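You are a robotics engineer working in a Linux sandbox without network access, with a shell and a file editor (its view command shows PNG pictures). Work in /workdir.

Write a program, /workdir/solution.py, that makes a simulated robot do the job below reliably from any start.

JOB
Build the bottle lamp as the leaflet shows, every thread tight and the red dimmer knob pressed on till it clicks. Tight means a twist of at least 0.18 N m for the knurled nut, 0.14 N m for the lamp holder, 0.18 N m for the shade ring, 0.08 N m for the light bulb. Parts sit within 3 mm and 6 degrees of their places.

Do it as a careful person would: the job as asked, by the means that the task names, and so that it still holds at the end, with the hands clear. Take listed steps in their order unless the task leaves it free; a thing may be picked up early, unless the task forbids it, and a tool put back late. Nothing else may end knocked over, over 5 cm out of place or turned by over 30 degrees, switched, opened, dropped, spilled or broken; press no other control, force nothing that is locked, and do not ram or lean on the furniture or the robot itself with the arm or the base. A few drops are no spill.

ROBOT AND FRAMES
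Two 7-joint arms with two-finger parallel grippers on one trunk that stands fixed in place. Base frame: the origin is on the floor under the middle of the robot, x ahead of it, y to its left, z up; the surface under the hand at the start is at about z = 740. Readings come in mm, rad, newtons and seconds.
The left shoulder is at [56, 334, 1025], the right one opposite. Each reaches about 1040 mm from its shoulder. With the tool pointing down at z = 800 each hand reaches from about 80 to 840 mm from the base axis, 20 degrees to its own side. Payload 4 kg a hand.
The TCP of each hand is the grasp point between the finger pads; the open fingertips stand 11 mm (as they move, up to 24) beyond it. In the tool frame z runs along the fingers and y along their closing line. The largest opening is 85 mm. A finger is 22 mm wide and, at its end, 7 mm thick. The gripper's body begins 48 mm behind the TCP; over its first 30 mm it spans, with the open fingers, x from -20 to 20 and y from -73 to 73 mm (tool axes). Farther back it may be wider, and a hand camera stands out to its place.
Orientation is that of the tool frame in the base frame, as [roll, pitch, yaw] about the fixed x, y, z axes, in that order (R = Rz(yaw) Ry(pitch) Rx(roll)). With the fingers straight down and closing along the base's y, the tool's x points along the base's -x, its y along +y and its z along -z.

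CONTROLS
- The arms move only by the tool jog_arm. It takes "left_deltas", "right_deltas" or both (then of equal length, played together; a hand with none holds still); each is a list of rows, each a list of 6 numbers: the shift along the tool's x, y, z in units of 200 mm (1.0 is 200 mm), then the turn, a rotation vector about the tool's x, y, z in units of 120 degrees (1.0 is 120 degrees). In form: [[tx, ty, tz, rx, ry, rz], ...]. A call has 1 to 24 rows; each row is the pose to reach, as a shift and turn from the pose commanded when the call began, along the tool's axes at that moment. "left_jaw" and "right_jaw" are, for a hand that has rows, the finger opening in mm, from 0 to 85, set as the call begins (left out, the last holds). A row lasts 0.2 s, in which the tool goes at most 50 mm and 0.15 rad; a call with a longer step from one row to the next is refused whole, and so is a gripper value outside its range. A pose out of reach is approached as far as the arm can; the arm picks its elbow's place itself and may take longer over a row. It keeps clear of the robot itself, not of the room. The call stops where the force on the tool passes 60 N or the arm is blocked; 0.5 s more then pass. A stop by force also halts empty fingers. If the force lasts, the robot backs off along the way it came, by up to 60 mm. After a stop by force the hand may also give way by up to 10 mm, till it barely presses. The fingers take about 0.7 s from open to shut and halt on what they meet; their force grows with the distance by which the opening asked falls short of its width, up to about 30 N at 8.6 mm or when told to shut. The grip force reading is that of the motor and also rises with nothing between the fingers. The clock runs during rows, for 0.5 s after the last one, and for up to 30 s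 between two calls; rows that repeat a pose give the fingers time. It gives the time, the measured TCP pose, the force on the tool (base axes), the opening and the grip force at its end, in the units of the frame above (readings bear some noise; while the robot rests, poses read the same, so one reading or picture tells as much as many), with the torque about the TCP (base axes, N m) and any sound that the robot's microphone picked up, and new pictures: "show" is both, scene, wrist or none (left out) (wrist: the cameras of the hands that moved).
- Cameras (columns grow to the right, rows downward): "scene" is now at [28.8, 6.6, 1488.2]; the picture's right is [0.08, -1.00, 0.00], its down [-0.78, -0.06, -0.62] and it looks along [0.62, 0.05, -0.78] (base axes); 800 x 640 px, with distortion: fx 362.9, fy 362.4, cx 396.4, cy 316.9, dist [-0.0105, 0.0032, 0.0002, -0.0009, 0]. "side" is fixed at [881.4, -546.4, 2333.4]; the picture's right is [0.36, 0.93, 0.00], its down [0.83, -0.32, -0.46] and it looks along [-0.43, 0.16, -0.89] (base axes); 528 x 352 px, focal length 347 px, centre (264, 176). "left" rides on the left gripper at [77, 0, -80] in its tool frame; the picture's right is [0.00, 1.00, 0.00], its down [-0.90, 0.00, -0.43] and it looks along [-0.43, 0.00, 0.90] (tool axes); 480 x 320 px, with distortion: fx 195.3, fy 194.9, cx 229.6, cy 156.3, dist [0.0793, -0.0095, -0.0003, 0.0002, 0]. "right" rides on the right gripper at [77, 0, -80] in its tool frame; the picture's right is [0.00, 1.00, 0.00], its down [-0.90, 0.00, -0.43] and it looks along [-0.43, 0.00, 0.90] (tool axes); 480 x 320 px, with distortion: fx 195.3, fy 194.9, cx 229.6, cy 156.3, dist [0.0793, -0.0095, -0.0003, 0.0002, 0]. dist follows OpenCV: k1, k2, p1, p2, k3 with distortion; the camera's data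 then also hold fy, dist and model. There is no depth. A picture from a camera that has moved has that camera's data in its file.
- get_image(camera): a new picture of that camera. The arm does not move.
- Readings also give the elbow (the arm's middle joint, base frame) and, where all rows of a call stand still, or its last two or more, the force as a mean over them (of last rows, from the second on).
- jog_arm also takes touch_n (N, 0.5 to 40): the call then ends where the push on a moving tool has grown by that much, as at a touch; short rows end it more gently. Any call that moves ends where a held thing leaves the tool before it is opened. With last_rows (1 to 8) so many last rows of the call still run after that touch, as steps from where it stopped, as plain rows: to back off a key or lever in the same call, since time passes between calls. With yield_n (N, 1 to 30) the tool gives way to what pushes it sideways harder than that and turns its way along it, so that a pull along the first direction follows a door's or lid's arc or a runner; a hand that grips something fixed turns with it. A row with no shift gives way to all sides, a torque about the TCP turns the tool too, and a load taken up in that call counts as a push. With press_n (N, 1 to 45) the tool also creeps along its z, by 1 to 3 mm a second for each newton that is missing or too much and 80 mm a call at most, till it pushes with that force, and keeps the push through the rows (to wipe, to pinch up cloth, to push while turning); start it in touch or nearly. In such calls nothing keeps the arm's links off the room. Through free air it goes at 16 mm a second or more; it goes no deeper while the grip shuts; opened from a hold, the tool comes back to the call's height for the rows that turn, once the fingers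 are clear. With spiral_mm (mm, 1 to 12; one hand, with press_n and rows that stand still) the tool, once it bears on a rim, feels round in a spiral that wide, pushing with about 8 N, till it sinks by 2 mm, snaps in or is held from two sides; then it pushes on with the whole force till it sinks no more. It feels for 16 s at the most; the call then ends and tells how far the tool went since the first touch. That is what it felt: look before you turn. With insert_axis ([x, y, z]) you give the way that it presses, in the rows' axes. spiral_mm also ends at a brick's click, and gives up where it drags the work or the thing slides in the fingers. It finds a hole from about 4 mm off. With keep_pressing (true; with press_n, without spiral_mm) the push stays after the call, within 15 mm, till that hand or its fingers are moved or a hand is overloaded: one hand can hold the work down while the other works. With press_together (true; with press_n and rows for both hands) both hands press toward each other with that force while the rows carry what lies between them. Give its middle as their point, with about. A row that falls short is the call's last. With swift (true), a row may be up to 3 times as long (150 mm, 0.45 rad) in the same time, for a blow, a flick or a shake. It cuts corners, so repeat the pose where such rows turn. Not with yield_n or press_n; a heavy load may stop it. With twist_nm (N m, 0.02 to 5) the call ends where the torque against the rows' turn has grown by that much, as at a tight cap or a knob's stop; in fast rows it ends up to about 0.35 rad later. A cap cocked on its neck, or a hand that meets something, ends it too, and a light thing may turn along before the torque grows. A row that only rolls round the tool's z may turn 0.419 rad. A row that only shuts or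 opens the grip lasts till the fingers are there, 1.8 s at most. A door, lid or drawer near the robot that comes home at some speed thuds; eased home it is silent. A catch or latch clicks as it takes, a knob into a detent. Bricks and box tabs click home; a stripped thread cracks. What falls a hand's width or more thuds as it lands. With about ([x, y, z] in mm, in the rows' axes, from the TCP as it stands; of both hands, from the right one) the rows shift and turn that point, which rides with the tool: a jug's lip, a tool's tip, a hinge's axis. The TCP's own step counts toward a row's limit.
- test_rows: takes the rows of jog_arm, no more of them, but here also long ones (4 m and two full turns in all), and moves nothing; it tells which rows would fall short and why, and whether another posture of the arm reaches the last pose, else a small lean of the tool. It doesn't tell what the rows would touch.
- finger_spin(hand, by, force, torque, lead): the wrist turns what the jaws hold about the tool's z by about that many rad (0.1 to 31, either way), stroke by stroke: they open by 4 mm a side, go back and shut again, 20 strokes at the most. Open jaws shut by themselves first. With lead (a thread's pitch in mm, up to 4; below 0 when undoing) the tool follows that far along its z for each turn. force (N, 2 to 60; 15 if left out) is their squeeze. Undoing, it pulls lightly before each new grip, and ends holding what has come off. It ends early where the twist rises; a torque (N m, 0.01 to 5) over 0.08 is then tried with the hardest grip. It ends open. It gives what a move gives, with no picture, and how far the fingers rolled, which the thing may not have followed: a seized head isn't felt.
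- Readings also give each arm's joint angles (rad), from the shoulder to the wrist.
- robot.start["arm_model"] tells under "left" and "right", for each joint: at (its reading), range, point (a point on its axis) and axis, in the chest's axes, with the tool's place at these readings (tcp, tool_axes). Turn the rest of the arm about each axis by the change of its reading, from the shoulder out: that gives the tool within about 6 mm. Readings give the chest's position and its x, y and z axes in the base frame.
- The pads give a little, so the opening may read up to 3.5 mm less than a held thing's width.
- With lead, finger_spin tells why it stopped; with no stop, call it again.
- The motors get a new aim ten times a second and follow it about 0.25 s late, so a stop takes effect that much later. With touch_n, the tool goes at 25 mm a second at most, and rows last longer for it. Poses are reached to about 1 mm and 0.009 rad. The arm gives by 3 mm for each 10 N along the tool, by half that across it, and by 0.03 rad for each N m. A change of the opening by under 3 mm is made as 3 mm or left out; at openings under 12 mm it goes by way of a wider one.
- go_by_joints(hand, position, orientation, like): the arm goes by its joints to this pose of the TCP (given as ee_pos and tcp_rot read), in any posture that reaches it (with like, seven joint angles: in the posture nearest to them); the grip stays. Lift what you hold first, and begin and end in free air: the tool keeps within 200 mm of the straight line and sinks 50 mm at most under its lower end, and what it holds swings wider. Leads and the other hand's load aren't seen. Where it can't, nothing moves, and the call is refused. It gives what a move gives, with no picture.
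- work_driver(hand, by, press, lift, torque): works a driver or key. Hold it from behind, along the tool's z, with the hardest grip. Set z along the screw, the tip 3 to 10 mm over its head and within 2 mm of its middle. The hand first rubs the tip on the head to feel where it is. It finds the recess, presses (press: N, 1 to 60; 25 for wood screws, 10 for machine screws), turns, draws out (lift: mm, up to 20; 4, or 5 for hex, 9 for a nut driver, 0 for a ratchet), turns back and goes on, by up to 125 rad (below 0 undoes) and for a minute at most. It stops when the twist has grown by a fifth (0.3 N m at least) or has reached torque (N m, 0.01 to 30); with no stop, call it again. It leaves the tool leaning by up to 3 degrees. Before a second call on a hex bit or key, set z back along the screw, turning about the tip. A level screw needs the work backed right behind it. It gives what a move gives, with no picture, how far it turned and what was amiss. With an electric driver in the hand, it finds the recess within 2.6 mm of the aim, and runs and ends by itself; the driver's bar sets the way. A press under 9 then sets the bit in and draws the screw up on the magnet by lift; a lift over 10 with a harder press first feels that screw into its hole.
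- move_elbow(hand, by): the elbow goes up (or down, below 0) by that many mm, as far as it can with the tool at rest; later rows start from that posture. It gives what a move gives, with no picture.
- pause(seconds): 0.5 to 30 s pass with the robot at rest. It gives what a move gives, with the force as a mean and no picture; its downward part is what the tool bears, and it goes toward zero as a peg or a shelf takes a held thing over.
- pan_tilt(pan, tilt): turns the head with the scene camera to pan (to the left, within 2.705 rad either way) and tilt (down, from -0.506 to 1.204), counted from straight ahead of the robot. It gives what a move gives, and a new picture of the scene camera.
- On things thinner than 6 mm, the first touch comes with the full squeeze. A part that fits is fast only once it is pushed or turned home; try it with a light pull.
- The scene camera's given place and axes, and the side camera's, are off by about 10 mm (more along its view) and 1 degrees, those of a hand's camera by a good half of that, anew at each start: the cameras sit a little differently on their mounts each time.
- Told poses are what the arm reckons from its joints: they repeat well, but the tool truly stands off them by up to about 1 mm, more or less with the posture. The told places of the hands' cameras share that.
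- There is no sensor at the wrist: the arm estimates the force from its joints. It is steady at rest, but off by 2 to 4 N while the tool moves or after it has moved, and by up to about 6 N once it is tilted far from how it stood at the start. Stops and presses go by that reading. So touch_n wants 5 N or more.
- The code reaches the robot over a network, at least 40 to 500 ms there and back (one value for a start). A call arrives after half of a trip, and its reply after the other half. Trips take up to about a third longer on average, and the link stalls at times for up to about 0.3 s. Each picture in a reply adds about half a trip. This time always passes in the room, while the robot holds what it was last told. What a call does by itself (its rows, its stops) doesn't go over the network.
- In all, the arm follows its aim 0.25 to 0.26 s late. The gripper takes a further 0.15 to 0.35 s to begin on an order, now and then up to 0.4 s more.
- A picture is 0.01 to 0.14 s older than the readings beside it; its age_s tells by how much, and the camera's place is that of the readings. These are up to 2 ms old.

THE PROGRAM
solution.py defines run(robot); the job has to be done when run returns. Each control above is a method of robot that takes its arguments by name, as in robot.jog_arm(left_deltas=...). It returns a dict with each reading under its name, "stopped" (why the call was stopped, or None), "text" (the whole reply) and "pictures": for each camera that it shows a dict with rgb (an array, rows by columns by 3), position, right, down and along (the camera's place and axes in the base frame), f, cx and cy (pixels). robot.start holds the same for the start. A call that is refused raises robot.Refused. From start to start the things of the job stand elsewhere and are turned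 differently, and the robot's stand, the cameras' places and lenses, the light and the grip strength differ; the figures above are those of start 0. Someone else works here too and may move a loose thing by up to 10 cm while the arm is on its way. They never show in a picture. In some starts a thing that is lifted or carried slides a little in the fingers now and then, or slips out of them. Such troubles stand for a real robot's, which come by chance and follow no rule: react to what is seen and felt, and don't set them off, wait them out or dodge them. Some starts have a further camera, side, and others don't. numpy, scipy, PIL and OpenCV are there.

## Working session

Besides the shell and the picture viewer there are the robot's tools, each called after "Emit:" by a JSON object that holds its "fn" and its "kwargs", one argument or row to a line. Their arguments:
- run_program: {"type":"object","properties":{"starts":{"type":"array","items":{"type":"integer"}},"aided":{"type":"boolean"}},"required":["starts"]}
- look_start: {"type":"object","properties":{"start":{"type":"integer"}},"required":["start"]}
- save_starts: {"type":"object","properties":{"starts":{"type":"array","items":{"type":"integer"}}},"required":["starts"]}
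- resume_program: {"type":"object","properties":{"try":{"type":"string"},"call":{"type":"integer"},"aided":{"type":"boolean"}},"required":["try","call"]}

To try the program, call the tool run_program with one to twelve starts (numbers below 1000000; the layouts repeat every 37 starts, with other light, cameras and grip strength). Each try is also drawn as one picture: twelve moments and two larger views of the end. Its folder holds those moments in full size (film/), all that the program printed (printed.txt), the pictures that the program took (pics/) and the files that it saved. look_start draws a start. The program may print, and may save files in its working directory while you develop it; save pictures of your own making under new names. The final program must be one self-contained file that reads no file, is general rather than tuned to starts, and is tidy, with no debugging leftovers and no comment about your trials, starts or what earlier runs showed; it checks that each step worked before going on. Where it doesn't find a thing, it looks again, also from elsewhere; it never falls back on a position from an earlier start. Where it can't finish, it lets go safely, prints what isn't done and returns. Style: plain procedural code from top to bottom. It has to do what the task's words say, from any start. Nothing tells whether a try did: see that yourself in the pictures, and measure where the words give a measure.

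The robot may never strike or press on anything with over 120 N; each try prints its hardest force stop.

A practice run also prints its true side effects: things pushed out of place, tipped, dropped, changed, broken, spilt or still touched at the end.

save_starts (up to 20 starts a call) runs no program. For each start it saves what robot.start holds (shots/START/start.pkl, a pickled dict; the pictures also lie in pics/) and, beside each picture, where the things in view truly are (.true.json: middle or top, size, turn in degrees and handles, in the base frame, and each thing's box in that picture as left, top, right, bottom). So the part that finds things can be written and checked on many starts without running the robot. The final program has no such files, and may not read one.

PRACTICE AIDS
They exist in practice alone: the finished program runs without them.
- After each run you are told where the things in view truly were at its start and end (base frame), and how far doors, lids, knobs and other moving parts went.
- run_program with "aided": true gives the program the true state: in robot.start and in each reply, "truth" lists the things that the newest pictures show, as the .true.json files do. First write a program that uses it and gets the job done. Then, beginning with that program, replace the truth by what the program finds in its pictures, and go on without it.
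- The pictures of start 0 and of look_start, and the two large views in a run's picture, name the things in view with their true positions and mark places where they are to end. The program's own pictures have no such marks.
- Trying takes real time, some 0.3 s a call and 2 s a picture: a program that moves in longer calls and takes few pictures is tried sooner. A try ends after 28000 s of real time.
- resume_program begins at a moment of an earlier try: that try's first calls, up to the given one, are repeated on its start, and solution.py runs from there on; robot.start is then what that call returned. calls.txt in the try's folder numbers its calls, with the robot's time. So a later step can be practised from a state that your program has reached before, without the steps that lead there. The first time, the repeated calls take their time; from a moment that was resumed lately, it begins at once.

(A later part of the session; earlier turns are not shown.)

View /workdir/tmp/o.png

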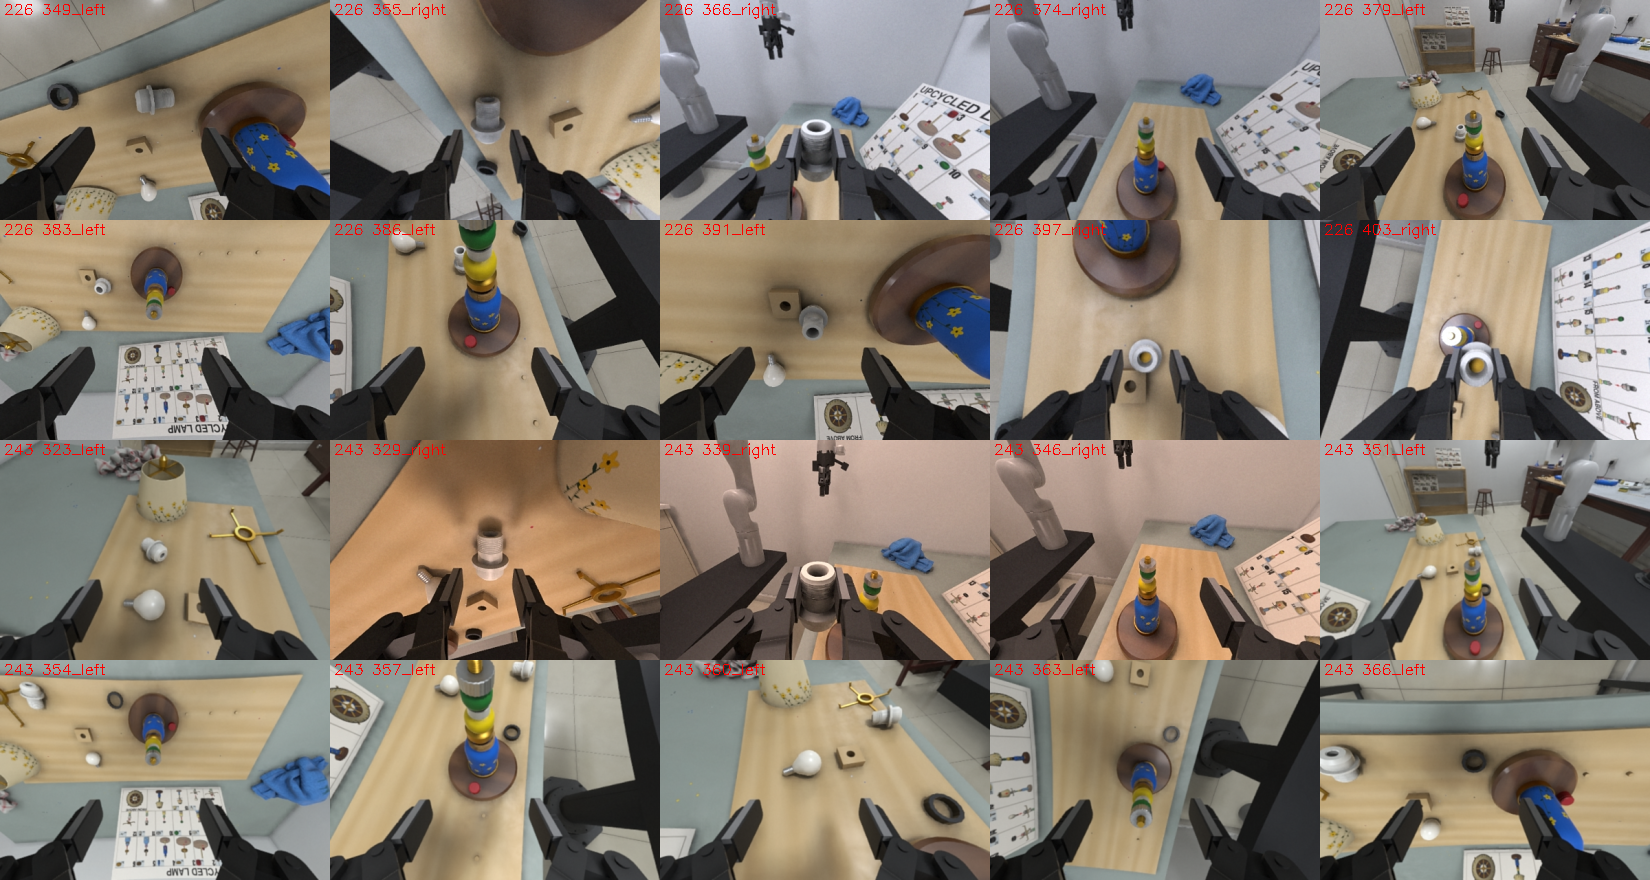

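```bash
cd /workdir && md5sum solution.py tmp/final_v2.py && wc -l src/* && cat mk.sh && ls -d */ | head -60
```

```text
9396f5765c3c70e32885d01c74791f07  solution.py
9396f5765c3c70e32885d01c74791f07  tmp/final_v2.py
   121 src/a_base.py
   413 src/b_motion.py
   170 src/c_shapes.py
   286 src/d_vision.py
   116 src/e_calib.py
   263 src/f_find.py
   331 src/g_world.py
   225 src/h_plan.py
   400 src/i_steps.py
  2325 total
#!/bin/bash
# ./mk.sh            -> final program;   ./mk.sh dev/spy.py [more] -> with development additions
cat src/[a-z]_*.py "$@" > solution.py && python3 -c "compile(open('solution.py').read(),'solution.py','exec')"
dev/
pics/
runs/
shots/
src/
src_bak1/
src_bak2/
src_bak3/
src_bak4/
src_bak5/
src_bak6/
src_bak7/
src_bak8/
start0/
tmp/
```

```bash
cd /workdir && cat src/i_steps.py
```

```text
# ---------------------------------------------------------------- handling

def settle(hand, position, rot):
    """Moves straight to a pose and takes out what is left of the error."""
    move(hand, position, rot, step=25.0)
    STATE["aim"][hand] = None
    if not STATE["reply"]["stopped"] and np.linalg.norm(pose(hand)[0] - position) > 0.4:
        move(hand, position, rot)
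    if np.linalg.norm(pose(hand)[0] - position) > 3:
        raise StepFailed("the %s hand does not get to its pose" % hand)


def reach_down(hand, position, rot):
    """Lowers the open fingers round a part, and goes back if they meet something."""
    above = aim(hand)
    for _ in range(2):
        move(hand, position, rot, step=8.0, touch_n=8.0)
        if np.linalg.norm(pose(hand)[0] - position) < 2.5:
            return
    move(hand, *above)
    raise StepFailed("the fingers met something on their way down")


def grip(hand, name, place):
    """Shuts the fingers on a part and checks by their opening that they hold it."""
    jaw = opening(hand)
    if abs(set_jaw(hand, 0) - grip_width(name)) > 2.6:
        set_jaw(hand, jaw)
        return False
    position, rot = pose(hand)
    side = rot[:, 1]
    square = frame_along(unit(place["axis"] - side * (side @ place["axis"])), place["axis"])
    centre = place["centre"] - side * (side @ (place["centre"] - position))
    note_hold(hand, name, dict(carried(place, square), centre=centre), abs(place["axis"][2]) > 0.9999)
    STATE["parts"].pop(name, None)
    return True


def pick(name, views, onward, least=-120.0):
    """Picks a loose part up in a way that suits what is to follow; gives the hand, or None if there is no such way."""
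    for _ in range(3):
        grasp = plan_grasp(name, onward)
        if grasp is None or grasp["merit"] < least:
            return None
        hand, before = grasp["hand"], STATE["parts"][name]
        travel(hand, grasp["position"] + grasp["lift"], grasp["rot"], grasp["jaw"])
        views = views[-2:] + [look(hand)]
        if not track(name, views):
            raise StepFailed("it is no longer where it was")
        after = STATE["parts"][name]
        axis = after["axis"] * np.sign(after["axis"] @ before["axis"])
        change = after["centre"] - before["centre"]
        if np.linalg.norm(change) < 4 and abs(change[2]) < 1.2 and angle_between(axis, before["axis"]) < 5:
            break
    rot = frame_along(axis, before["axis"]) @ grasp["rot"]
    position = after["centre"] - rot @ grasp["hold"]["centre"]
    settle(hand, position + grasp["lift"], rot)
    reach_down(hand, position, rot)
    lift = grasp["lift"]
    if not grip(hand, name, carried(grasp["hold"], rot, position)):
        shift(hand, lift)
        raise StepFailed("the fingers did not shut on it")
    if name != "foot" and apart(after["centre"], STATE["parts"]["foot"]["centre"]) < 20:
        lift = UP * max(lift[2], STEPS[name][1] + HOVER - underside(hand))
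    shift(hand, lift, step=20.0)
    return hand


def underside(hand):
    return held_place(hand)["centre"][2] - half_height(STATE["held"][hand]["name"])


def release(hand, back=45.0):
    """Opens the fingers a little and draws them back from the part."""
    place = held_place(hand)
    name = STATE["held"].pop(hand)["name"]
    STATE["parts"][name] = place
    set_jaw(hand, grip_width(name) + 10)
    shift(hand, -back * aim(hand)[1][:, 2], step=25.0)


def set_down(hand):
    """Puts the held part on a free spot of the board; if it cannot be set down square, it is let go touching the board."""
    hold = STATE["held"][hand]
    name = hold["name"]
    merit, position, rot = plan_setting(hand, name, hold)
    if not np.isfinite(merit) or STATE["setbacks"] > 6:
        rot, spots = tool_rot(0.0), free_spots(name)[0]
        position = spots[apart(spots, rest_pose(hand)[0]).argmin()] - rot @ hold["centre"] * [1, 1, 0]
        position[2] += max(fingertip(0), (hold["spheres"][:, 2] + hold["spheres"][:, 3]).max())
    travel(hand, position + 30 * UP, rot)
    move(hand, position - 5 * UP, rot, step=4.0, touch_n=10.0 if name == "foot" else 6.0)
    release(hand)


def pass_over(giver):
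    """Passes the held part to the other hand, which then has it by its other end; gives that hand."""
    taker, name = other_hand(giver), STATE["held"][giver]["name"]
    merit, giving, (position, rot) = plan_passing(giver, name, dict(STATE["held"][giver], axis=UP))
    if not np.isfinite(merit):
        raise StepFailed("the hands cannot meet")
    travel(giver, *giving)
    planned = giving[0] + giving[1] @ STATE["held"][giver]["centre"]
    position = position + see_hold(look(giver))["centre"] - planned
    STATE["parked"][giver] = True
    try:
        travel(taker, position - 110 * rot[:, 2], rot, grip_width(name) + 20)
        settle(taker, position - 35 * rot[:, 2], rot)
        reach_down(taker, position, rot)
        if not grip(taker, name, held_place(giver)):
            raise StepFailed("the other hand did not get hold of it")
        release(giver, 110.0)
        del STATE["parts"][name]
    finally:
        if giver in STATE["held"] and not STATE["parked"][taker]:
            move(taker, position - 110 * rot[:, 2], rot)
        STATE["parked"][giver] = False
    return taker


def fetch(name):
    """Picks a part up so that it can go onto the lamp, turning it over or moving it to a free spot first if need be."""
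    for _ in range(3):
        views = [locate(name)]
        if name in STATE["fallen"] and name not in SYMMETRIC and abs(STATE["parts"][name]["axis"][2]) > 0.9:
            views.append(see_which_way_up(name, views[0]))
        hand = pick(name, views, plan_placing, -60.0)
        if hand:
            return hand
        flipped = name not in SYMMETRIC and STATE["parts"][name]["axis"][2] < -0.8
        hand = pick(name, views, plan_passing) if flipped else None
        hand = pass_over(hand) if hand else pick(name, views, plan_setting)
        if not hand:
            break
        set_down(hand)
    raise StepFailed("there is no way to pick it up")


# ---------------------------------------------------------------- building

def press_down(hand, push, aside=0 * UP, **options):
    position, rot = aim(hand)
    jog(hand, [(position + aside, rot)] * 4, press_n=push, insert_axis=(rot.T @ -UP).tolist(), **options)


def lower_part(hand, name):
    """Slides the held part down to its seat or the start of its thread; tells whether it has come to rest there."""
    goal, searches, start = STEPS[name][0] + run_of(name), 0, pose(hand)[0]
    for _ in range(14):
        before = underside(hand)
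        shift(hand, (goal - 4 - before) * UP, step=5.0, touch_n=6.0)
        stuck, left = before - underside(hand) < 1.5, underside(hand) - goal
        if left < (min(0.65 * (STEPS[name][1] - goal), 6.5) if stuck else 1.3):
            return left > -2.8 or name != "bulb"
        if stuck and searches < 2:
            press_down(hand, 8.0, spiral_mm=4.0)
        searches += stuck
        if searches > 2 or apart(pose(hand)[0], start) > 7:
            break
    return False


def press_knob():
    """Presses on the knob with the shut fingers, harder each time and giving way sideways, until it clicks."""
    top = STATE["parts"]["knob"]["centre"] + half_height("knob") * UP
    merit, hand, position, rot = plan_push(top)
    if not np.isfinite(merit):
        raise StepFailed("no hand gets at it")
    travel(hand, position + 25 * UP, rot, 30)
    view = look(hand)
    see_lamp(view)
    centre = best_move([view], "knob", seat_of("knob")["centre"] + run_of("knob") * UP, UP, level_moves(7.0))[1]
    position[:2] += refine([view], SHAPES["knob"], centre, UP, (3, 3, 0))[0][:2] - top[:2]
    set_jaw(hand, 0)
    settle(hand, position + 12 * UP, rot)
    for _ in range(3):
        if pose(hand)[0][2] > position[2] + 4:
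            move(hand, position - 2 * UP, rot, step=3.0, touch_n=6.0)
    for push in (15.0, 24.0, 32.0, 39.0, 45.0, 45.0):
        if not STATE["clicked"]:
            press_down(hand, push, GIVE * np.array(STATE["reply"][hand + "_contact_force"]) * [1, 1, 0])
    if not STATE["clicked"]:
        shift(hand, -2.0 * UP, step=1.0)
    move(hand, position + 25 * UP, rot, step=15.0)
    set_jaw(hand, 30)


def line_up(hand):
    """Brings the held part upright just above its place on the lamp, going by a picture of both."""
    name = STATE["held"][hand]["name"]
    for _ in range(4):
        merit, position, rot = plan_placing(hand, name, STATE["held"][hand])
        if not np.isfinite(merit):
            break
        travel(hand, position + plan_peek(hand, position, rot), rot)
        view = look(hand)
        place, before = see_hold(view), STATE["parts"]["foot"]["centre"]
        try:
            see_lamp(view, posts_of(name, place))
        except LampMoved:
            continue
        if name == "shade" and apart(before, STATE["parts"]["foot"]["centre"]) < 3.5:
            note_place("foot", upright((before + STATE["parts"]["foot"]["centre"]) / 2))
        if name == "knob" and not find_shaft([view], posts_of(name, place)):
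            raise StepFailed("its shaft is not to be seen")
        if angle_between(place["axis"], UP) < 8:
            rot = frame_along(UP, place["axis"]) @ pose(hand)[1]
            centre = np.r_[seat_of(name)["centre"][:2], STEPS[name][1] + HOVER + half_height(name)]
            settle(hand, centre - rot @ STATE["held"][hand]["centre"], rot)
            return
    raise StepFailed("it cannot go onto the lamp as it is held")


def show_bulb(hand):
    """Holds the bulb up to the other hand's camera, since its own cannot tell how far the thread leans toward it."""
    viewer, side = other_hand(hand), 1.0 if hand == "left" else -1.0
    travel(hand, np.array([460, 140 * side, 1165]), tool_rot(0, 0, -12 * side))
    STATE["parked"][hand] = True
    try:
        travel(viewer, np.array([460, 30 * side, 1105]), tool_rot(90 * side, 80), 85)
    finally:
        STATE["parked"][hand] = False
    see_swing(look(viewer))


def put_on(name):
    """Takes a part from the table to its seat on the lamp."""
    hand = fetch(name)
    for _ in range(3):
        if name == "bulb":
            show_bulb(hand)
        line_up(hand)
        above = aim(hand)
        if lower_part(hand, name):
            STATE["last put on"] = name
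            release(hand)
            return
        move(hand, *above, step=15.0)
    raise StepFailed("it does not go down to its seat")


def screw_down(name):
    """Grips a threaded part from above, turns it until the twist tells that it is tight, and rolls the wrist back."""
    run, pitch, twist, tips = THREADS[name]
    rise = STATE["parts"][name]["centre"][2] - seat_of(name)["centre"][2]
    position = np.r_[seat_of(name)["centre"][:2], STEPS[name][0] + rise + tips + fingertip(grip_width(name))]
    merit, hand, rot = plan_spin(position)
    if not np.isfinite(merit):
        raise StepFailed("no hand gets above it")
    travel(hand, position + 30 * UP, rot, grip_width(name) + 16)
    see_lamp(look(hand))
    position[:2] = seat_of(name)["centre"][:2]
    settle(hand, position + 30 * UP, rot)
    reach_down(hand, position, rot)
    for turns in range(1, 4 + int(run / pitch)):
        stopped = call("finger_spin", hand=hand, by=6.25, lead=pitch, torque=twist)["stopped"]
        STATE["aim"][hand] = None
        if stopped:
            break
        creep = pose(hand)[0][2] - (position[2] - min(turns * pitch, rise))
        if abs(creep) > 1.0:
            shift(hand, -creep * UP)
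    shift(hand, (position[2] + 30 - pose(hand)[0][2]) * UP, jaw=grip_width(name) + 16, step=20.0)
    play(hand, thin_out(aim(hand), joint_line(hand, aim(hand), (position + 30 * UP, rot))))
    return "twist" in (stopped or "")


def may_be_on_lamp(name):
    """Whether an earlier go at this step may have left the part on the lamp."""
    seat = seat_of(name)["centre"]
    if name in STATE["parts"]:
        return apart(STATE["parts"][name]["centre"], seat) < 20
    return name == STATE["last put on"] or apart(STATE["lost at"].get(name, 0 * UP), seat) < 60


def fit_part(name):
    """One step of the leaflet: puts a part on, checks that it sits, and presses it home or tightens it if need be."""
    if STATE["lamp unsure"] or ease_at(STATE["parts"]["foot"]["centre"]) < -1:
        ready_foot("foot")
    if not may_be_on_lamp(name) or see_on_lamp(name) is None:
        put_on(name)
        if see_on_lamp(name) is None and see_on_lamp(name) is None:
            raise StepFailed("it does not sit right on the lamp")
    if name == "knob" and not STATE["clicked"]:
        press_knob()
        if see_on_lamp(name) is None or not STATE["clicked"]:
            raise StepFailed("it has not clicked home")
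    if name in THREADS:
        tight, rise = screw_down(name), see_on_lamp(name)
        if rise is None or rise > 2.5 or not tight:
            raise StepFailed("it is not screwed home yet")


def slide_lamp():
    """Takes the lamp by its bottle, or else its rod, and slides it along the board to where the hands get above it."""
    width = 2 * radius_of("bottle") if "bottle" in STATE["built"] else grip_width("foot")
    way, before = way_to_slide(), STATE["parts"]["foot"]["centre"]
    merit, hand, position, rot = plan_sliding(way, width + 26)
    if not np.isfinite(merit):
        raise StepFailed("no hand gets hold of the lamp")
    travel(hand, position - 60 * rot[:, 2], rot, width + 26)
    see_lamp(look(hand))
    position += STATE["parts"]["foot"]["centre"] - before
    reach_down(hand, position, rot)
    if abs(set_jaw(hand, 0) - width) < 4:
        shift(hand, way, step=6.0)
    set_jaw(hand, width + 26)
    note_place("foot", upright(STATE["parts"]["foot"]["centre"] + (pose(hand)[0] - position) * [1, 1, 0]))
    shift(hand, -60 * rot[:, 2], step=20.0)


def ready_foot(name):
    """The leaflet's first step: sees that the foot stands within reach, and finds which way it is turned."""
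    view = locate(name)
    if ease_at(STATE["parts"][name]["centre"]) < 2:
        if STATE["built"]:
            slide_lamp()
        elif pick(name, [view], plan_setting):
            free_hands()
        view = locate(name)
    top = np.r_[STATE["parts"][name]["centre"][:2], FOOT_TOP]
    if ease_at(top) < 0:
        raise StepFailed("the foot stands out of reach")
    views = [view, look_at(top, SHAFT_RADIUS, (280, 340, 420), 30 if STATE["built"] else 15)]
    if not find_shaft(views, part_posts([name, "knob"])):
        raise StepFailed("the dimmer is not to be seen")
    if "carrier" in STATE["built"]:
        STATE["parts"]["carrier"]["spoke"] = find_spoke(views, "carrier", STATE["parts"]["carrier"])
    STATE["lamp unsure"] = False


# ---------------------------------------------------------------- the job

def free_hands():
    """Sets down what the hands hold, and opens fingers that have shut on nothing or on the rod."""
    for hand in HANDS:
        if hand not in STATE["held"] and opening(hand) < 14:
            set_jaw(hand, 30)
    for hand in list(STATE["held"]):
        set_down(hand)


def persist(step, name):
    """Tries a step until it has worked; tells whether it has."""
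    STATE["looks"] = []
    for setbacks in range(8):
        STATE["setbacks"] = setbacks
        try:
            free_hands()
            step(name)
            return True
        except (StepFailed, STATE["robot"].Refused, ValueError, LookupError) as trouble:
            print("%s: %s" % (name, trouble))
    return False


def about_to_roll_off(name):
    place = STATE["parts"][name]
    return seen_from("board", place["centre"])[0] < -BOARD_HALF[0] and abs(place["axis"][2]) < 0.7


def check_table(_):
    """Takes a closer look at parts that the survey left in doubt, and moves those that might roll off the table onto the board."""
    for name in STEPS if STATE["setbacks"] < 3 else ():
        if name not in STATE["parts"] or not convincing(name, STATE["parts"][name], 0.75) or about_to_roll_off(name):
            view = locate(name)
            if about_to_roll_off(name) and pick(name, [view], plan_setting):
                free_hands()


def leave_start(_):
    """Lifts both hands and takes them out to their sides, elbows up."""
    for hand in HANDS:
        move(hand, np.maximum(pose(hand)[0], [0, -2000, 1085]))
        unwind(hand)


def withdraw(_):
    for hand in HANDS:
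        if not STATE["parked"][hand]:
            park(hand)


def run(robot):
    STATE.clear()
    STATE.update({"robot": robot, "reply": robot.start, "arms": {hand: arm_model(robot.start, hand) for hand in HANDS},
                  "aim": {}, "parked": dict.fromkeys(HANDS, False), "held": {}, "clicked": False,
                  "mounts": {}, "wood": {}, "pictures": {}, "parts": {}, "built": [], "fallen": set(), "lost at": {},
                  "surveyed": False, "lamp unsure": False, "last put on": None, "setbacks": 0,
                  "random": np.random.default_rng(1)})
    set_frame("board", 600.0, 0.0, 0.0)
    set_frame("leaflet", 2000.0, 0.0, 0.0)
    steps = [(leave_start, "start"), (survey, "survey"), (check_table, "table"), (ready_foot, "foot")]
    steps += [(fit_part, name) for name in STEPS]
    while steps and persist(*steps[0]):
        steps.pop(0)
    persist(withdraw, "hands")
    print("Not done: " + ", ".join(name for _, name in steps) if steps else "The lamp is built.")
```

```bash
cd /workdir && cat src/h_plan.py && cat src/a_base.py
```

```text
# ---------------------------------------------------------------- planning

def room(gaps, enough):
    """Merit of gaps: 0 where they are wide enough, and falling steeply once they are closed."""
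    return np.minimum(gaps, enough) - enough + 8 * np.minimum(gaps, 0)


def holds(name):
    """Ways to hold a part: the tool's angle to its axis, its middle in the tool frame, and how sure the grip is (0 to 5)."""
    low, high, _ = GRIPS[name]
    width = grip_width(name)
    angles, across, depth = combinations(np.arange(-70, 181, 10), (-6, -3, 0, 3, 6), (2, 3.5, 5, 6.5, 8, 10, 13, 16))
    rots = tool_rot(0, angles)
    spots = np.stack([across, 0 * across, fingertip(width) - depth], 1)
    contact = spots[:, None] + rots[:, None, 2] * np.linspace(-0.5, 0.5, 9)[:, None] * (high - low)
    sure = np.clip(3 - corner_gap(np.abs(contact[..., 0]) - 8, contact[..., 2] - fingertip(width) + 3), 0, 5).mean(1)
    centres = spots - rots[:, 2] * ((low + high) / 2 - half_height(name))
    hand = placed(hand_spheres(width + 4), -(rots @ centres[..., None])[..., 0], rots)
    gaps = post_gaps(*hand, posts_of(name, upright(0 * UP), 0.3))
    keep = (sure > 1.2) & (gaps[:, :24].min(1) > 1.0) & (gaps[:, 24:].min(1) > 3)
    return angles[keep], centres[keep], sure[keep] - 0.03 * np.abs(across[keep])


def grasps(name):
    """Poses of the tool that hold a loose part with the fingers clear of the floor, with their angles and merits."""
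    place = STATE["parts"][name]
    angles, centres, sure = holds(name)
    spheres, rows = hand_spheres(grip_width(name))[:24], []
    for sign in (1, -1) if name in SYMMETRIC else (1,):
        frame = np.array([place["spoke"], np.cross(sign * place["axis"], place["spoke"]), sign * place["axis"]]).T
        for turn in np.arange(45, 360, 90) if name == "carrier" else heading(frame[2]) + np.arange(0, 360, 10):
            rots = frame @ tool_rot(turn, angles)
            positions = place["centre"] - (rots @ centres[..., None])[..., 0]
            usable = (rots[:, 2, 2] < -0.35) & (np.abs(rots[:, 2, 1]) < 0.4) & (floor_gaps(*placed(spheres, positions, rots)).min(1) > 1.2)
            merits = 4 * (sure - 5) - 0.1 * np.abs(angles - GRIPS[name][2]) - 25 * np.abs(rots[:, 2, 1])
            for angle in np.unique(angles[usable]):
                alike = np.flatnonzero(usable & (angles == angle))
                rows += [(positions[k], rots[k], angle, sign, merits[k]) for k in alike[np.argsort(-merits[alike])[:4]]]
    return [np.array(column) for column in zip(*rows)]


def plan_grasp(name, onward):
    """The best way to pick a part up, or None; onward(hand, name, hold) gives the merit of what is to follow."""
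    place, width, posts = STATE["parts"][name], grip_width(name), obstacles([name])
    found = grasps(name)
    if not found:
        return None
    positions, rots, angles, signs, merits = found
    top = place["centre"][2] + reach_along(name, place["axis"], UP)
    lifts = unit(UP - rots[:, :, 1] * rots[:, 2, 1:2]) * np.maximum(top + 36 - positions[:, 2:], 30)
    shut = hand_gaps(positions, rots, width, posts)[1]
    by_jaw = []
    for spare, price in ((16, 0), (8, 3)):
        _, fingers, rest = np.array([hand_gaps(positions + s * lifts, rots, width + spare, posts) for s in (0, 0.5, 1)]).transpose(1, 0, 2)
        by_jaw.append(np.where(np.minimum(fingers[2], rest[2]) > 3, -price, -np.inf)
                      + 2 * room(np.minimum(fingers.min(0), shut), 4) + room(rest.min(0), 14))
    merits = merits + np.max(by_jaw, axis=0) + jitter(len(merits))
    merits = np.array([merits + reach_merit(hand, [positions, positions + lifts, positions + lifts + 25 * UP], rots) - 10
                       + room(forearm_gaps(hand, positions, rots, posts), 14) for hand in HANDS])
    best, best_merit, tried = None, -120.0, []
    for side, k in zip(*np.unravel_index(np.argsort(-merits, axis=None), merits.shape)):
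        if merits[side, k] <= best_merit:
            break
        hold = carried(dict(place, axis=signs[k] * place["axis"]), rots[k].T, -rots[k].T @ positions[k])
        kind = (side, angles[k], round(heading(frame_along(hold["axis"]).T @ hold["spoke"]) % 90 / 10) * (name in SPOKED))
        alike = [centre for other, centre in tried if other == kind]
        if len(alike) < 3 and all(np.linalg.norm(centre - hold["centre"]) > 0.5 for centre in alike):
            tried.append((kind, hold["centre"]))
            merit = merits[side, k] + onward(HANDS[side], name, hold)[0]
            if merit > best_merit:
                best_merit = merit
                best = {"hand": HANDS[side], "hold": hold, "position": positions[k], "rot": rots[k], "lift": lifts[k],
                        "jaw": width + (16 if by_jaw[0][k] >= by_jaw[1][k] else 8), "merit": merit}
    return best


def plan_placing(hand, name, hold):
    """Merit of putting a part on the lamp as it is held, and the pose of the tool just above the lamp."""
    seat, base = seat_of(name), frame_along(hold["axis"]).T
    turns = np.arange(0, 360, 15)
    rots = turned_by(heading(seat["spoke"]) - heading(base @ hold["spoke"]) + turns) @ base
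    down = seat["centre"] + run_of(name) * UP - rots @ hold["centre"]
    rise = STEPS[name][1] + HOVER - STEPS[name][0] - run_of(name)
    stations = [down + height * UP for height in np.linspace(0, rise, 3 + int(rise / 25))] + [down - 45 * rots[:, :, 2]]
    merits = reach_merit(hand, stations + [down + (rise + 20) * UP], rots) - 10 - 20 * (name in SPOKED) * (turns % 90 > 0)
    if np.isfinite(merits).any():
        positions, repeated, posts = np.vstack(stations), np.tile(rots, (len(stations), 1, 1)), obstacles([name])
        _, fingers, rest = hand_gaps(positions, repeated, grip_width(name) + 8, posts)
        rest = np.minimum(rest, forearm_gaps(hand, positions, repeated, posts))
        fingers, rest = (gaps.reshape(len(stations), -1).min(0) for gaps in (fingers, rest))
        merits = merits + 2 * room(fingers, 1) + np.where(rest > 2, room(rest, 12) + 0.03 * (rest - 40), -np.inf) + jitter(len(rots)) / 2
    best = merits.argmax()
    return merits[best], down[best] + rise * UP, rots[best]


def plan_peek(hand, position, rot):
    """The offset from above the lamp at which the camera sees the lamp past the held part."""
    hold = STATE["held"][hand]
    name, last = hold["name"], lamp_parts()[-1]
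    top = np.r_[seat_of(name)["centre"][:2], STEPS[name][1]]
    probes = top + circle(9.0, 8)
    if last not in ("foot", "knob"):
        probes = np.vstack([probes, STATE["parts"][last]["centre"] + circle(radius_of(last) + 3, 8)])
    offsets = np.vstack([circle(radius, 12) + lift * UP for radius in (30, 45, 60, 80, 105, 130) for lift in (3, 30)])
    rots, posts = np.tile(rot, (len(offsets), 1, 1)), obstacles()
    view = make_view(STATE["pictures"][hand], hand, (position, rot), opening(hand))
    seen = in_sight(view, probes - offsets[:, None], posts_of(name, carried(hold, rot, position))).mean(1)
    gaps = np.min([clearance(hand, position + share * offsets, rots, opening(hand), posts) for share in (0.35, 0.7, 1)], axis=0)
    merits = 80 * seen - 0.15 * np.linalg.norm(offsets, axis=1) + 2 * room(gaps, 10) + jitter(len(offsets))
    return offsets[(merits + np.maximum(reach_merit(hand, [position + offsets, position + 0 * offsets], rots), -500)).argmax()]


def plan_spin(position):
    """Merit, hand and orientation for gripping straight from above at a point."""
    rots = tool_rot(np.arange(-180, 180, 15))
    stations = [np.tile(position + height * UP, (len(rots), 1)) for height in (-10, 30)]
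    choices = []
    for hand in HANDS:
        merits = reach_merit(hand, stations, rots) - 0.5 * np.abs(elbow_up(hand, stations[0], rots)[2][:, 6]) - STATE["parked"][hand]
        choices.append((merits.max(), hand, rots[merits.argmax()]))
    return max(choices, key=lambda choice: choice[0])


def plan_push(point):
    """Merit, hand and pose for pressing straight down on a point with the lowest edge of the shut fingertips."""
    azimuths, tilts = combinations(np.arange(-180, 180, 15), (-30, -22, -15, 15, 22, 30, 40))
    rots, posts = tool_rot(azimuths, tilts), obstacles(["knob"])
    edges = np.stack([-10 * np.sign(tilts), 0 * tilts, np.full(len(tilts), fingertip(0))], 1)
    positions = point - (rots @ edges[..., None])[..., 0]
    choices = []
    for hand in HANDS:
        gaps = np.min([clearance(hand, positions + rise * UP, rots, width, posts) for rise, width in ((0, 0), (25, 30))], axis=0)
        merits = (reach_merit(hand, [positions, positions + 25 * UP], rots) + np.where(gaps > 5, room(gaps, 14), -np.inf)
                  - 0.2 * np.abs(tilts) - 2 * STATE["parked"][hand] + jitter(len(rots)))
        choices.append((merits.max(), hand, positions[merits.argmax()], rots[merits.argmax()]))
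    return max(choices, key=lambda choice: choice[0])


def ease_at(spot):
    """How easily a lamp on this spot can be screwed together from above: up to 10, or -inf."""
    return plan_spin(np.r_[spot[:2], STEPS["shade"][1]])[0]


def way_to_slide():
    """A short, free way along the board that takes the lamp to a handy spot."""
    foot, posts = STATE["parts"]["foot"]["centre"], np.array(obstacles(lamp_parts()))
    ways = np.pad(disc(160, 16), ((0, 0), (0, 1)))
    gaps = np.min([(apart((foot + share * ways)[:, None], posts) - posts[:, 2]).min(1) for share in (0.33, 0.67, 1)], axis=0)
    ease = np.array([min(ease_at(foot + way), 6.0) for way in ways])
    overhang = np.maximum(np.abs(seen_from("board", foot + ways).T) + 60 - BOARD_HALF, 0).sum(1)
    return ways[(3 * ease + room(gaps - radius_of("foot"), 10) - overhang - 0.05 * np.linalg.norm(ways, axis=1)).argmax()]


def plan_sliding(way, width):
    """Merit, hand and pose for holding the lamp low down from the side all along a way."""
    azimuths, tilts, heights = combinations(np.arange(-180, 180, 15), (-80, -65, 50, 65, 80), (820, 835, 850))
    rots, loose = tool_rot(azimuths, tilts), obstacles(lamp_parts())
    positions = np.r_[STATE["parts"]["foot"]["centre"][:2], 0] + heights[:, None] * UP - 4 * rots[:, :, 2]
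    before = [positions - back * rots[:, :, 2] for back in (0, 30, 60)]
    after = [station + share * way for station in before for share in (0.5, 1)]
    choices = []
    for hand in HANDS:
        gaps = np.min([clearance(hand, station, rots, width, posts) for stations, posts in ((before, obstacles()), (after, loose))
                       for station in stations], axis=0)
        merits = (reach_merit(hand, before + after, rots) + np.where(gaps > 3, 2 * room(gaps, 10), -np.inf)
                  - 0.1 * (heights - 820) + jitter(len(rots)))
        choices.append((merits.max(), hand, positions[merits.argmax()], rots[merits.argmax()]))
    return max(choices, key=lambda choice: choice[0])


def free_spots(name):
    """The best free spots on the board for a part, and their merits."""
    extent = 83.0 if name == "carrier" else radius_of(name) if name in ("foot", "shade") else size_of(name)
    xs, ys = combinations(*[np.arange(extent + 2 - half, half - extent - 2, 12.0) for half in BOARD_HALF])
    spots, posts = np.array([on_board(x, y) for x, y in zip(xs, ys)]), np.array(obstacles([name]))
    gaps = (apart(spots[:, None], posts) - posts[:, 2]).min(1) - extent
    shoulders = np.array([apart(spots, STATE["arms"][hand]["shoulder"]) for hand in HANDS])
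    merits = np.where(gaps > 6, 0.4 * room(gaps, 45), -np.inf) - 0.05 * np.maximum(shoulders.max(0) - 600, 0) + jitter(len(spots))
    if name == "foot":
        merits -= 0.5 * np.maximum(shoulders.min(0) - 575, 0)
    best = np.argsort(-merits)[:8]
    return spots[best], merits[best] - merits.max()


def plan_setting(hand, name, hold):
    """Merit of setting a part down on a free spot as it is held, upright if that can be, and the pose of the tool there."""
    angle = np.degrees(np.arctan2(hold["axis"][0], -hold["axis"][2]))
    spots, spot_merits = free_spots(name)
    rests = [(tilt, wrap(angle + sign * tilt)) for tilt in LOOKS[name][1] for sign in (1, -1) if (name, tilt) != ("bulb", 0)]
    best, posts = (-np.inf, None, None), obstacles([name])
    for tilt, tool_tilt in set(rests):
        if abs(tool_tilt) < 75:
            which, azimuths = combinations(range(len(spots)), np.arange(-180, 180, 20))
            rots = tool_rot(azimuths, tool_tilt)
            centres = spots[which.astype(int)] + UP * (settled(name, spots[0], rots[0] @ hold["axis"])[0][2] - BOARD_Z)
            positions = centres - rots @ hold["centre"]
            floor, fingers, rest = hand_gaps(positions, rots, grip_width(name) + 12, posts)
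            merits = (spot_merits[which.astype(int)] + reach_merit(hand, [positions, positions + 50 * UP], rots) - 10 - tilt / 6
                      + np.minimum(floor, 0) + room(np.min([fingers, rest, forearm_gaps(hand, positions, rots, posts)], axis=0), 14))
            best = max(best, (merits.max(), positions[merits.argmax()], rots[merits.argmax()]), key=lambda choice: choice[0])
    return best


def plan_passing(giver, name, hold):
    """Merit of passing a part, held by its lower end, to the other hand, and the poses of both hands as they meet."""
    if hold["axis"][2] < 0.99:
        return -np.inf, None, None
    taker, posts, side = other_hand(giver), obstacles([name]), 1.0 if giver == "left" else -1.0
    x, y, z, swing, roll, quarter = combinations((380, 460), (-130, 0, 130), (1000, 1130), (-25, 0, 25), range(-180, 180, 45), (-90, 90))
    centres, azimuths = np.stack([x, y, z], 1), swing - 90 * side
    giving = tool_rot(azimuths, 90) @ turned_by(roll)
    taking = giving @ np.diag([1.0, -1.0, -1.0]) @ turned_by(quarter)
    low, high, _ = GRIPS[name]
    reach = fingertip(grip_width(name)) + max(low, min((low + high) / 2 - 10, high - 20)) - half_height(name)
    poses = [(giver, centres - giving @ hold["centre"], giving), (taker, centres - reach * taking[:, :, 2], taking)]
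    merits = jitter(len(centres))
    for hand, positions, rots in poses:
        stations = [positions - back * rots[:, :, 2] for back in (0, 110)]
        gaps = np.min([hand_gaps(station, rots, 85, posts) for station in stations], axis=(0, 1))
        gaps = np.min([gaps, forearm_gaps(hand, positions, rots, posts), post_gaps(centres, np.full(len(centres), 85.0), posts)], axis=0)
        merits = merits + reach_merit(hand, stations, rots) - 10 + room(gaps, 25)
    best = merits.argmax()
    return merits[best], *[(positions[best], rots[best]) for _, positions, rots in poses]
"""Builds the bottle lamp of the leaflet with two arms and their hand cameras.

Lengths are in mm and angles in degrees unless a name says otherwise.
"""
import itertools
import re

import cv2
import numpy as np
from scipy.optimize import least_squares
from scipy.spatial.transform import Rotation

UP = np.array([0.0, 0.0, 1.0])
HANDS = ("left", "right")
TABLE_Z = 740.0
BOARD_Z = 749.0
BOARD_HALF = (170.0, 430.0)
FOOT_TOP = 777.0
SHAFT_RADIUS = 52.0
TRAVEL_Z = 915.0
HOVER = 12.0
GIVE = 0.15  # mm that the arm gives sideways for each newton

# The leaflet's steps: the height of each part's underside on the lamp, and the top of what it goes onto.
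STEPS = {
    "knob": (777.0, 786.0), "cup": (777.0, 978.0), "bottle": (781.5, 978.0), "collar": (873.5, 978.0),
    "cap": (893.5, 978.0), "yellow bead": (906.5, 978.0), "spacer": (928.5, 978.0), "green bead": (938.5, 978.0),
    "nut": (956.5, 978.0), "holder": (970.0, 978.0), "carrier": (992.0, 1022.0), "ring": (1001.0, 1022.0),
    "bulb": (1003.0, 1022.0), "shade": (995.0, 1072.0),
}

# How far each thread runs, its pitch, the twist (N m) for it, and how high above the part's underside the fingertips go.
THREADS = {"nut": (10.0, 1.5, 0.26, 2.5), "holder": (5.0, 1.5, 0.21, 27.0), "ring": (6.0, 2.0, 0.26, 2.5),
           "bulb": (8.0, 2.5, 0.12, 35.0)}

# The stretch of each part, from its underside, that the pads hold, and the best angle between tool and axis.
GRIPS = {
    "foot": (165, 195, 55), "knob": (3, 14, 25), "cup": (0.5, 12.5, 55), "bottle": (92, 120, 35), "collar": (0.5, 13, 30),
    "cap": (0.5, 9.5, 30), "yellow bead": (9, 13, 30), "spacer": (0.5, 9.5, 30), "green bead": (7, 11, 30),
    "nut": (0.5, 10.5, 20), "holder": (25, 52, 30), "carrier": (0.5, 8.5, 10), "ring": (0.5, 11.5, 20),
    "bulb": (46, 50, -35), "shade": (100, 110, 25),
}

STATE = {}


class StepFailed(Exception):
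    """A step did not work out; the caller may try it again."""


class LampMoved(StepFailed):
    """The lamp was found elsewhere than expected, and its new place has been noted."""


# ---------------------------------------------------------------- geometry

def unit(v):
    v = np.asarray(v, float)
    return v / np.maximum(np.linalg.norm(v, axis=-1, keepdims=True), 1e-12)


def swung(axis, about, angles):
    """A direction turned about another one by each of these angles."""
    return Rotation.from_rotvec(np.radians(angles)[:, None] * unit(about)).apply(axis)


def wrap(angle):
    return (np.asarray(angle) + 180.0) % 360.0 - 180.0


def heading(v):
    return float(np.degrees(np.arctan2(v[1], v[0])))


def level(angle):
    return np.array([np.cos(np.radians(angle)), np.sin(np.radians(angle)), 0.0])


def angle_between(a, b):
    return float(np.degrees(np.arccos(np.clip(unit(a) @ unit(b), -1, 1))))


def tool_rot(azimuth, tilt=0.0, roll=0.0):
    """Tool pointing down with its camera toward azimuth; tilt swings the fingers that way."""
    angles = np.stack(np.broadcast_arrays(azimuth, roll, -np.asarray(tilt, float)), -1)
    return Rotation.from_euler("ZXY", angles, degrees=True).as_matrix() @ np.diag([1.0, -1.0, -1.0])


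def turned_by(angles):
    """Rotations about the upward direction."""
    return Rotation.from_rotvec(np.radians(angles)[..., None] * UP).as_matrix()


def frame_along(axis, start=UP):
    """The least rotation that takes the direction start to axis."""
    cross = np.cross(start, axis)
    if np.linalg.norm(cross) < 1e-9:
        return np.eye(3) if axis @ start > 0 else np.diag([1.0, -1.0, -1.0])
    return Rotation.from_rotvec(unit(cross) * np.arctan2(np.linalg.norm(cross), axis @ start)).as_matrix()


def leaning(azimuth, tilt):
    return level(azimuth) * np.sin(np.radians(tilt)) + UP * np.cos(np.radians(tilt))


def apart(a, b):
    """Level distance between points."""
    return np.linalg.norm(np.asarray(a)[..., :2] - np.asarray(b)[..., :2], axis=-1)


def circle(radius, count):
    return radius * np.array([level(angle) for angle in np.arange(count) * 360 / count])


def combinations(*values):
    return [grid.ravel().astype(float) for grid in np.meshgrid(*values, indexing="ij")]


def jitter(count):
    """Noise for the merits of choices, so that a step that is tried again is done in another way."""
    return 3.0 * min(STATE["setbacks"], 3) * STATE["random"].random(count)
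```

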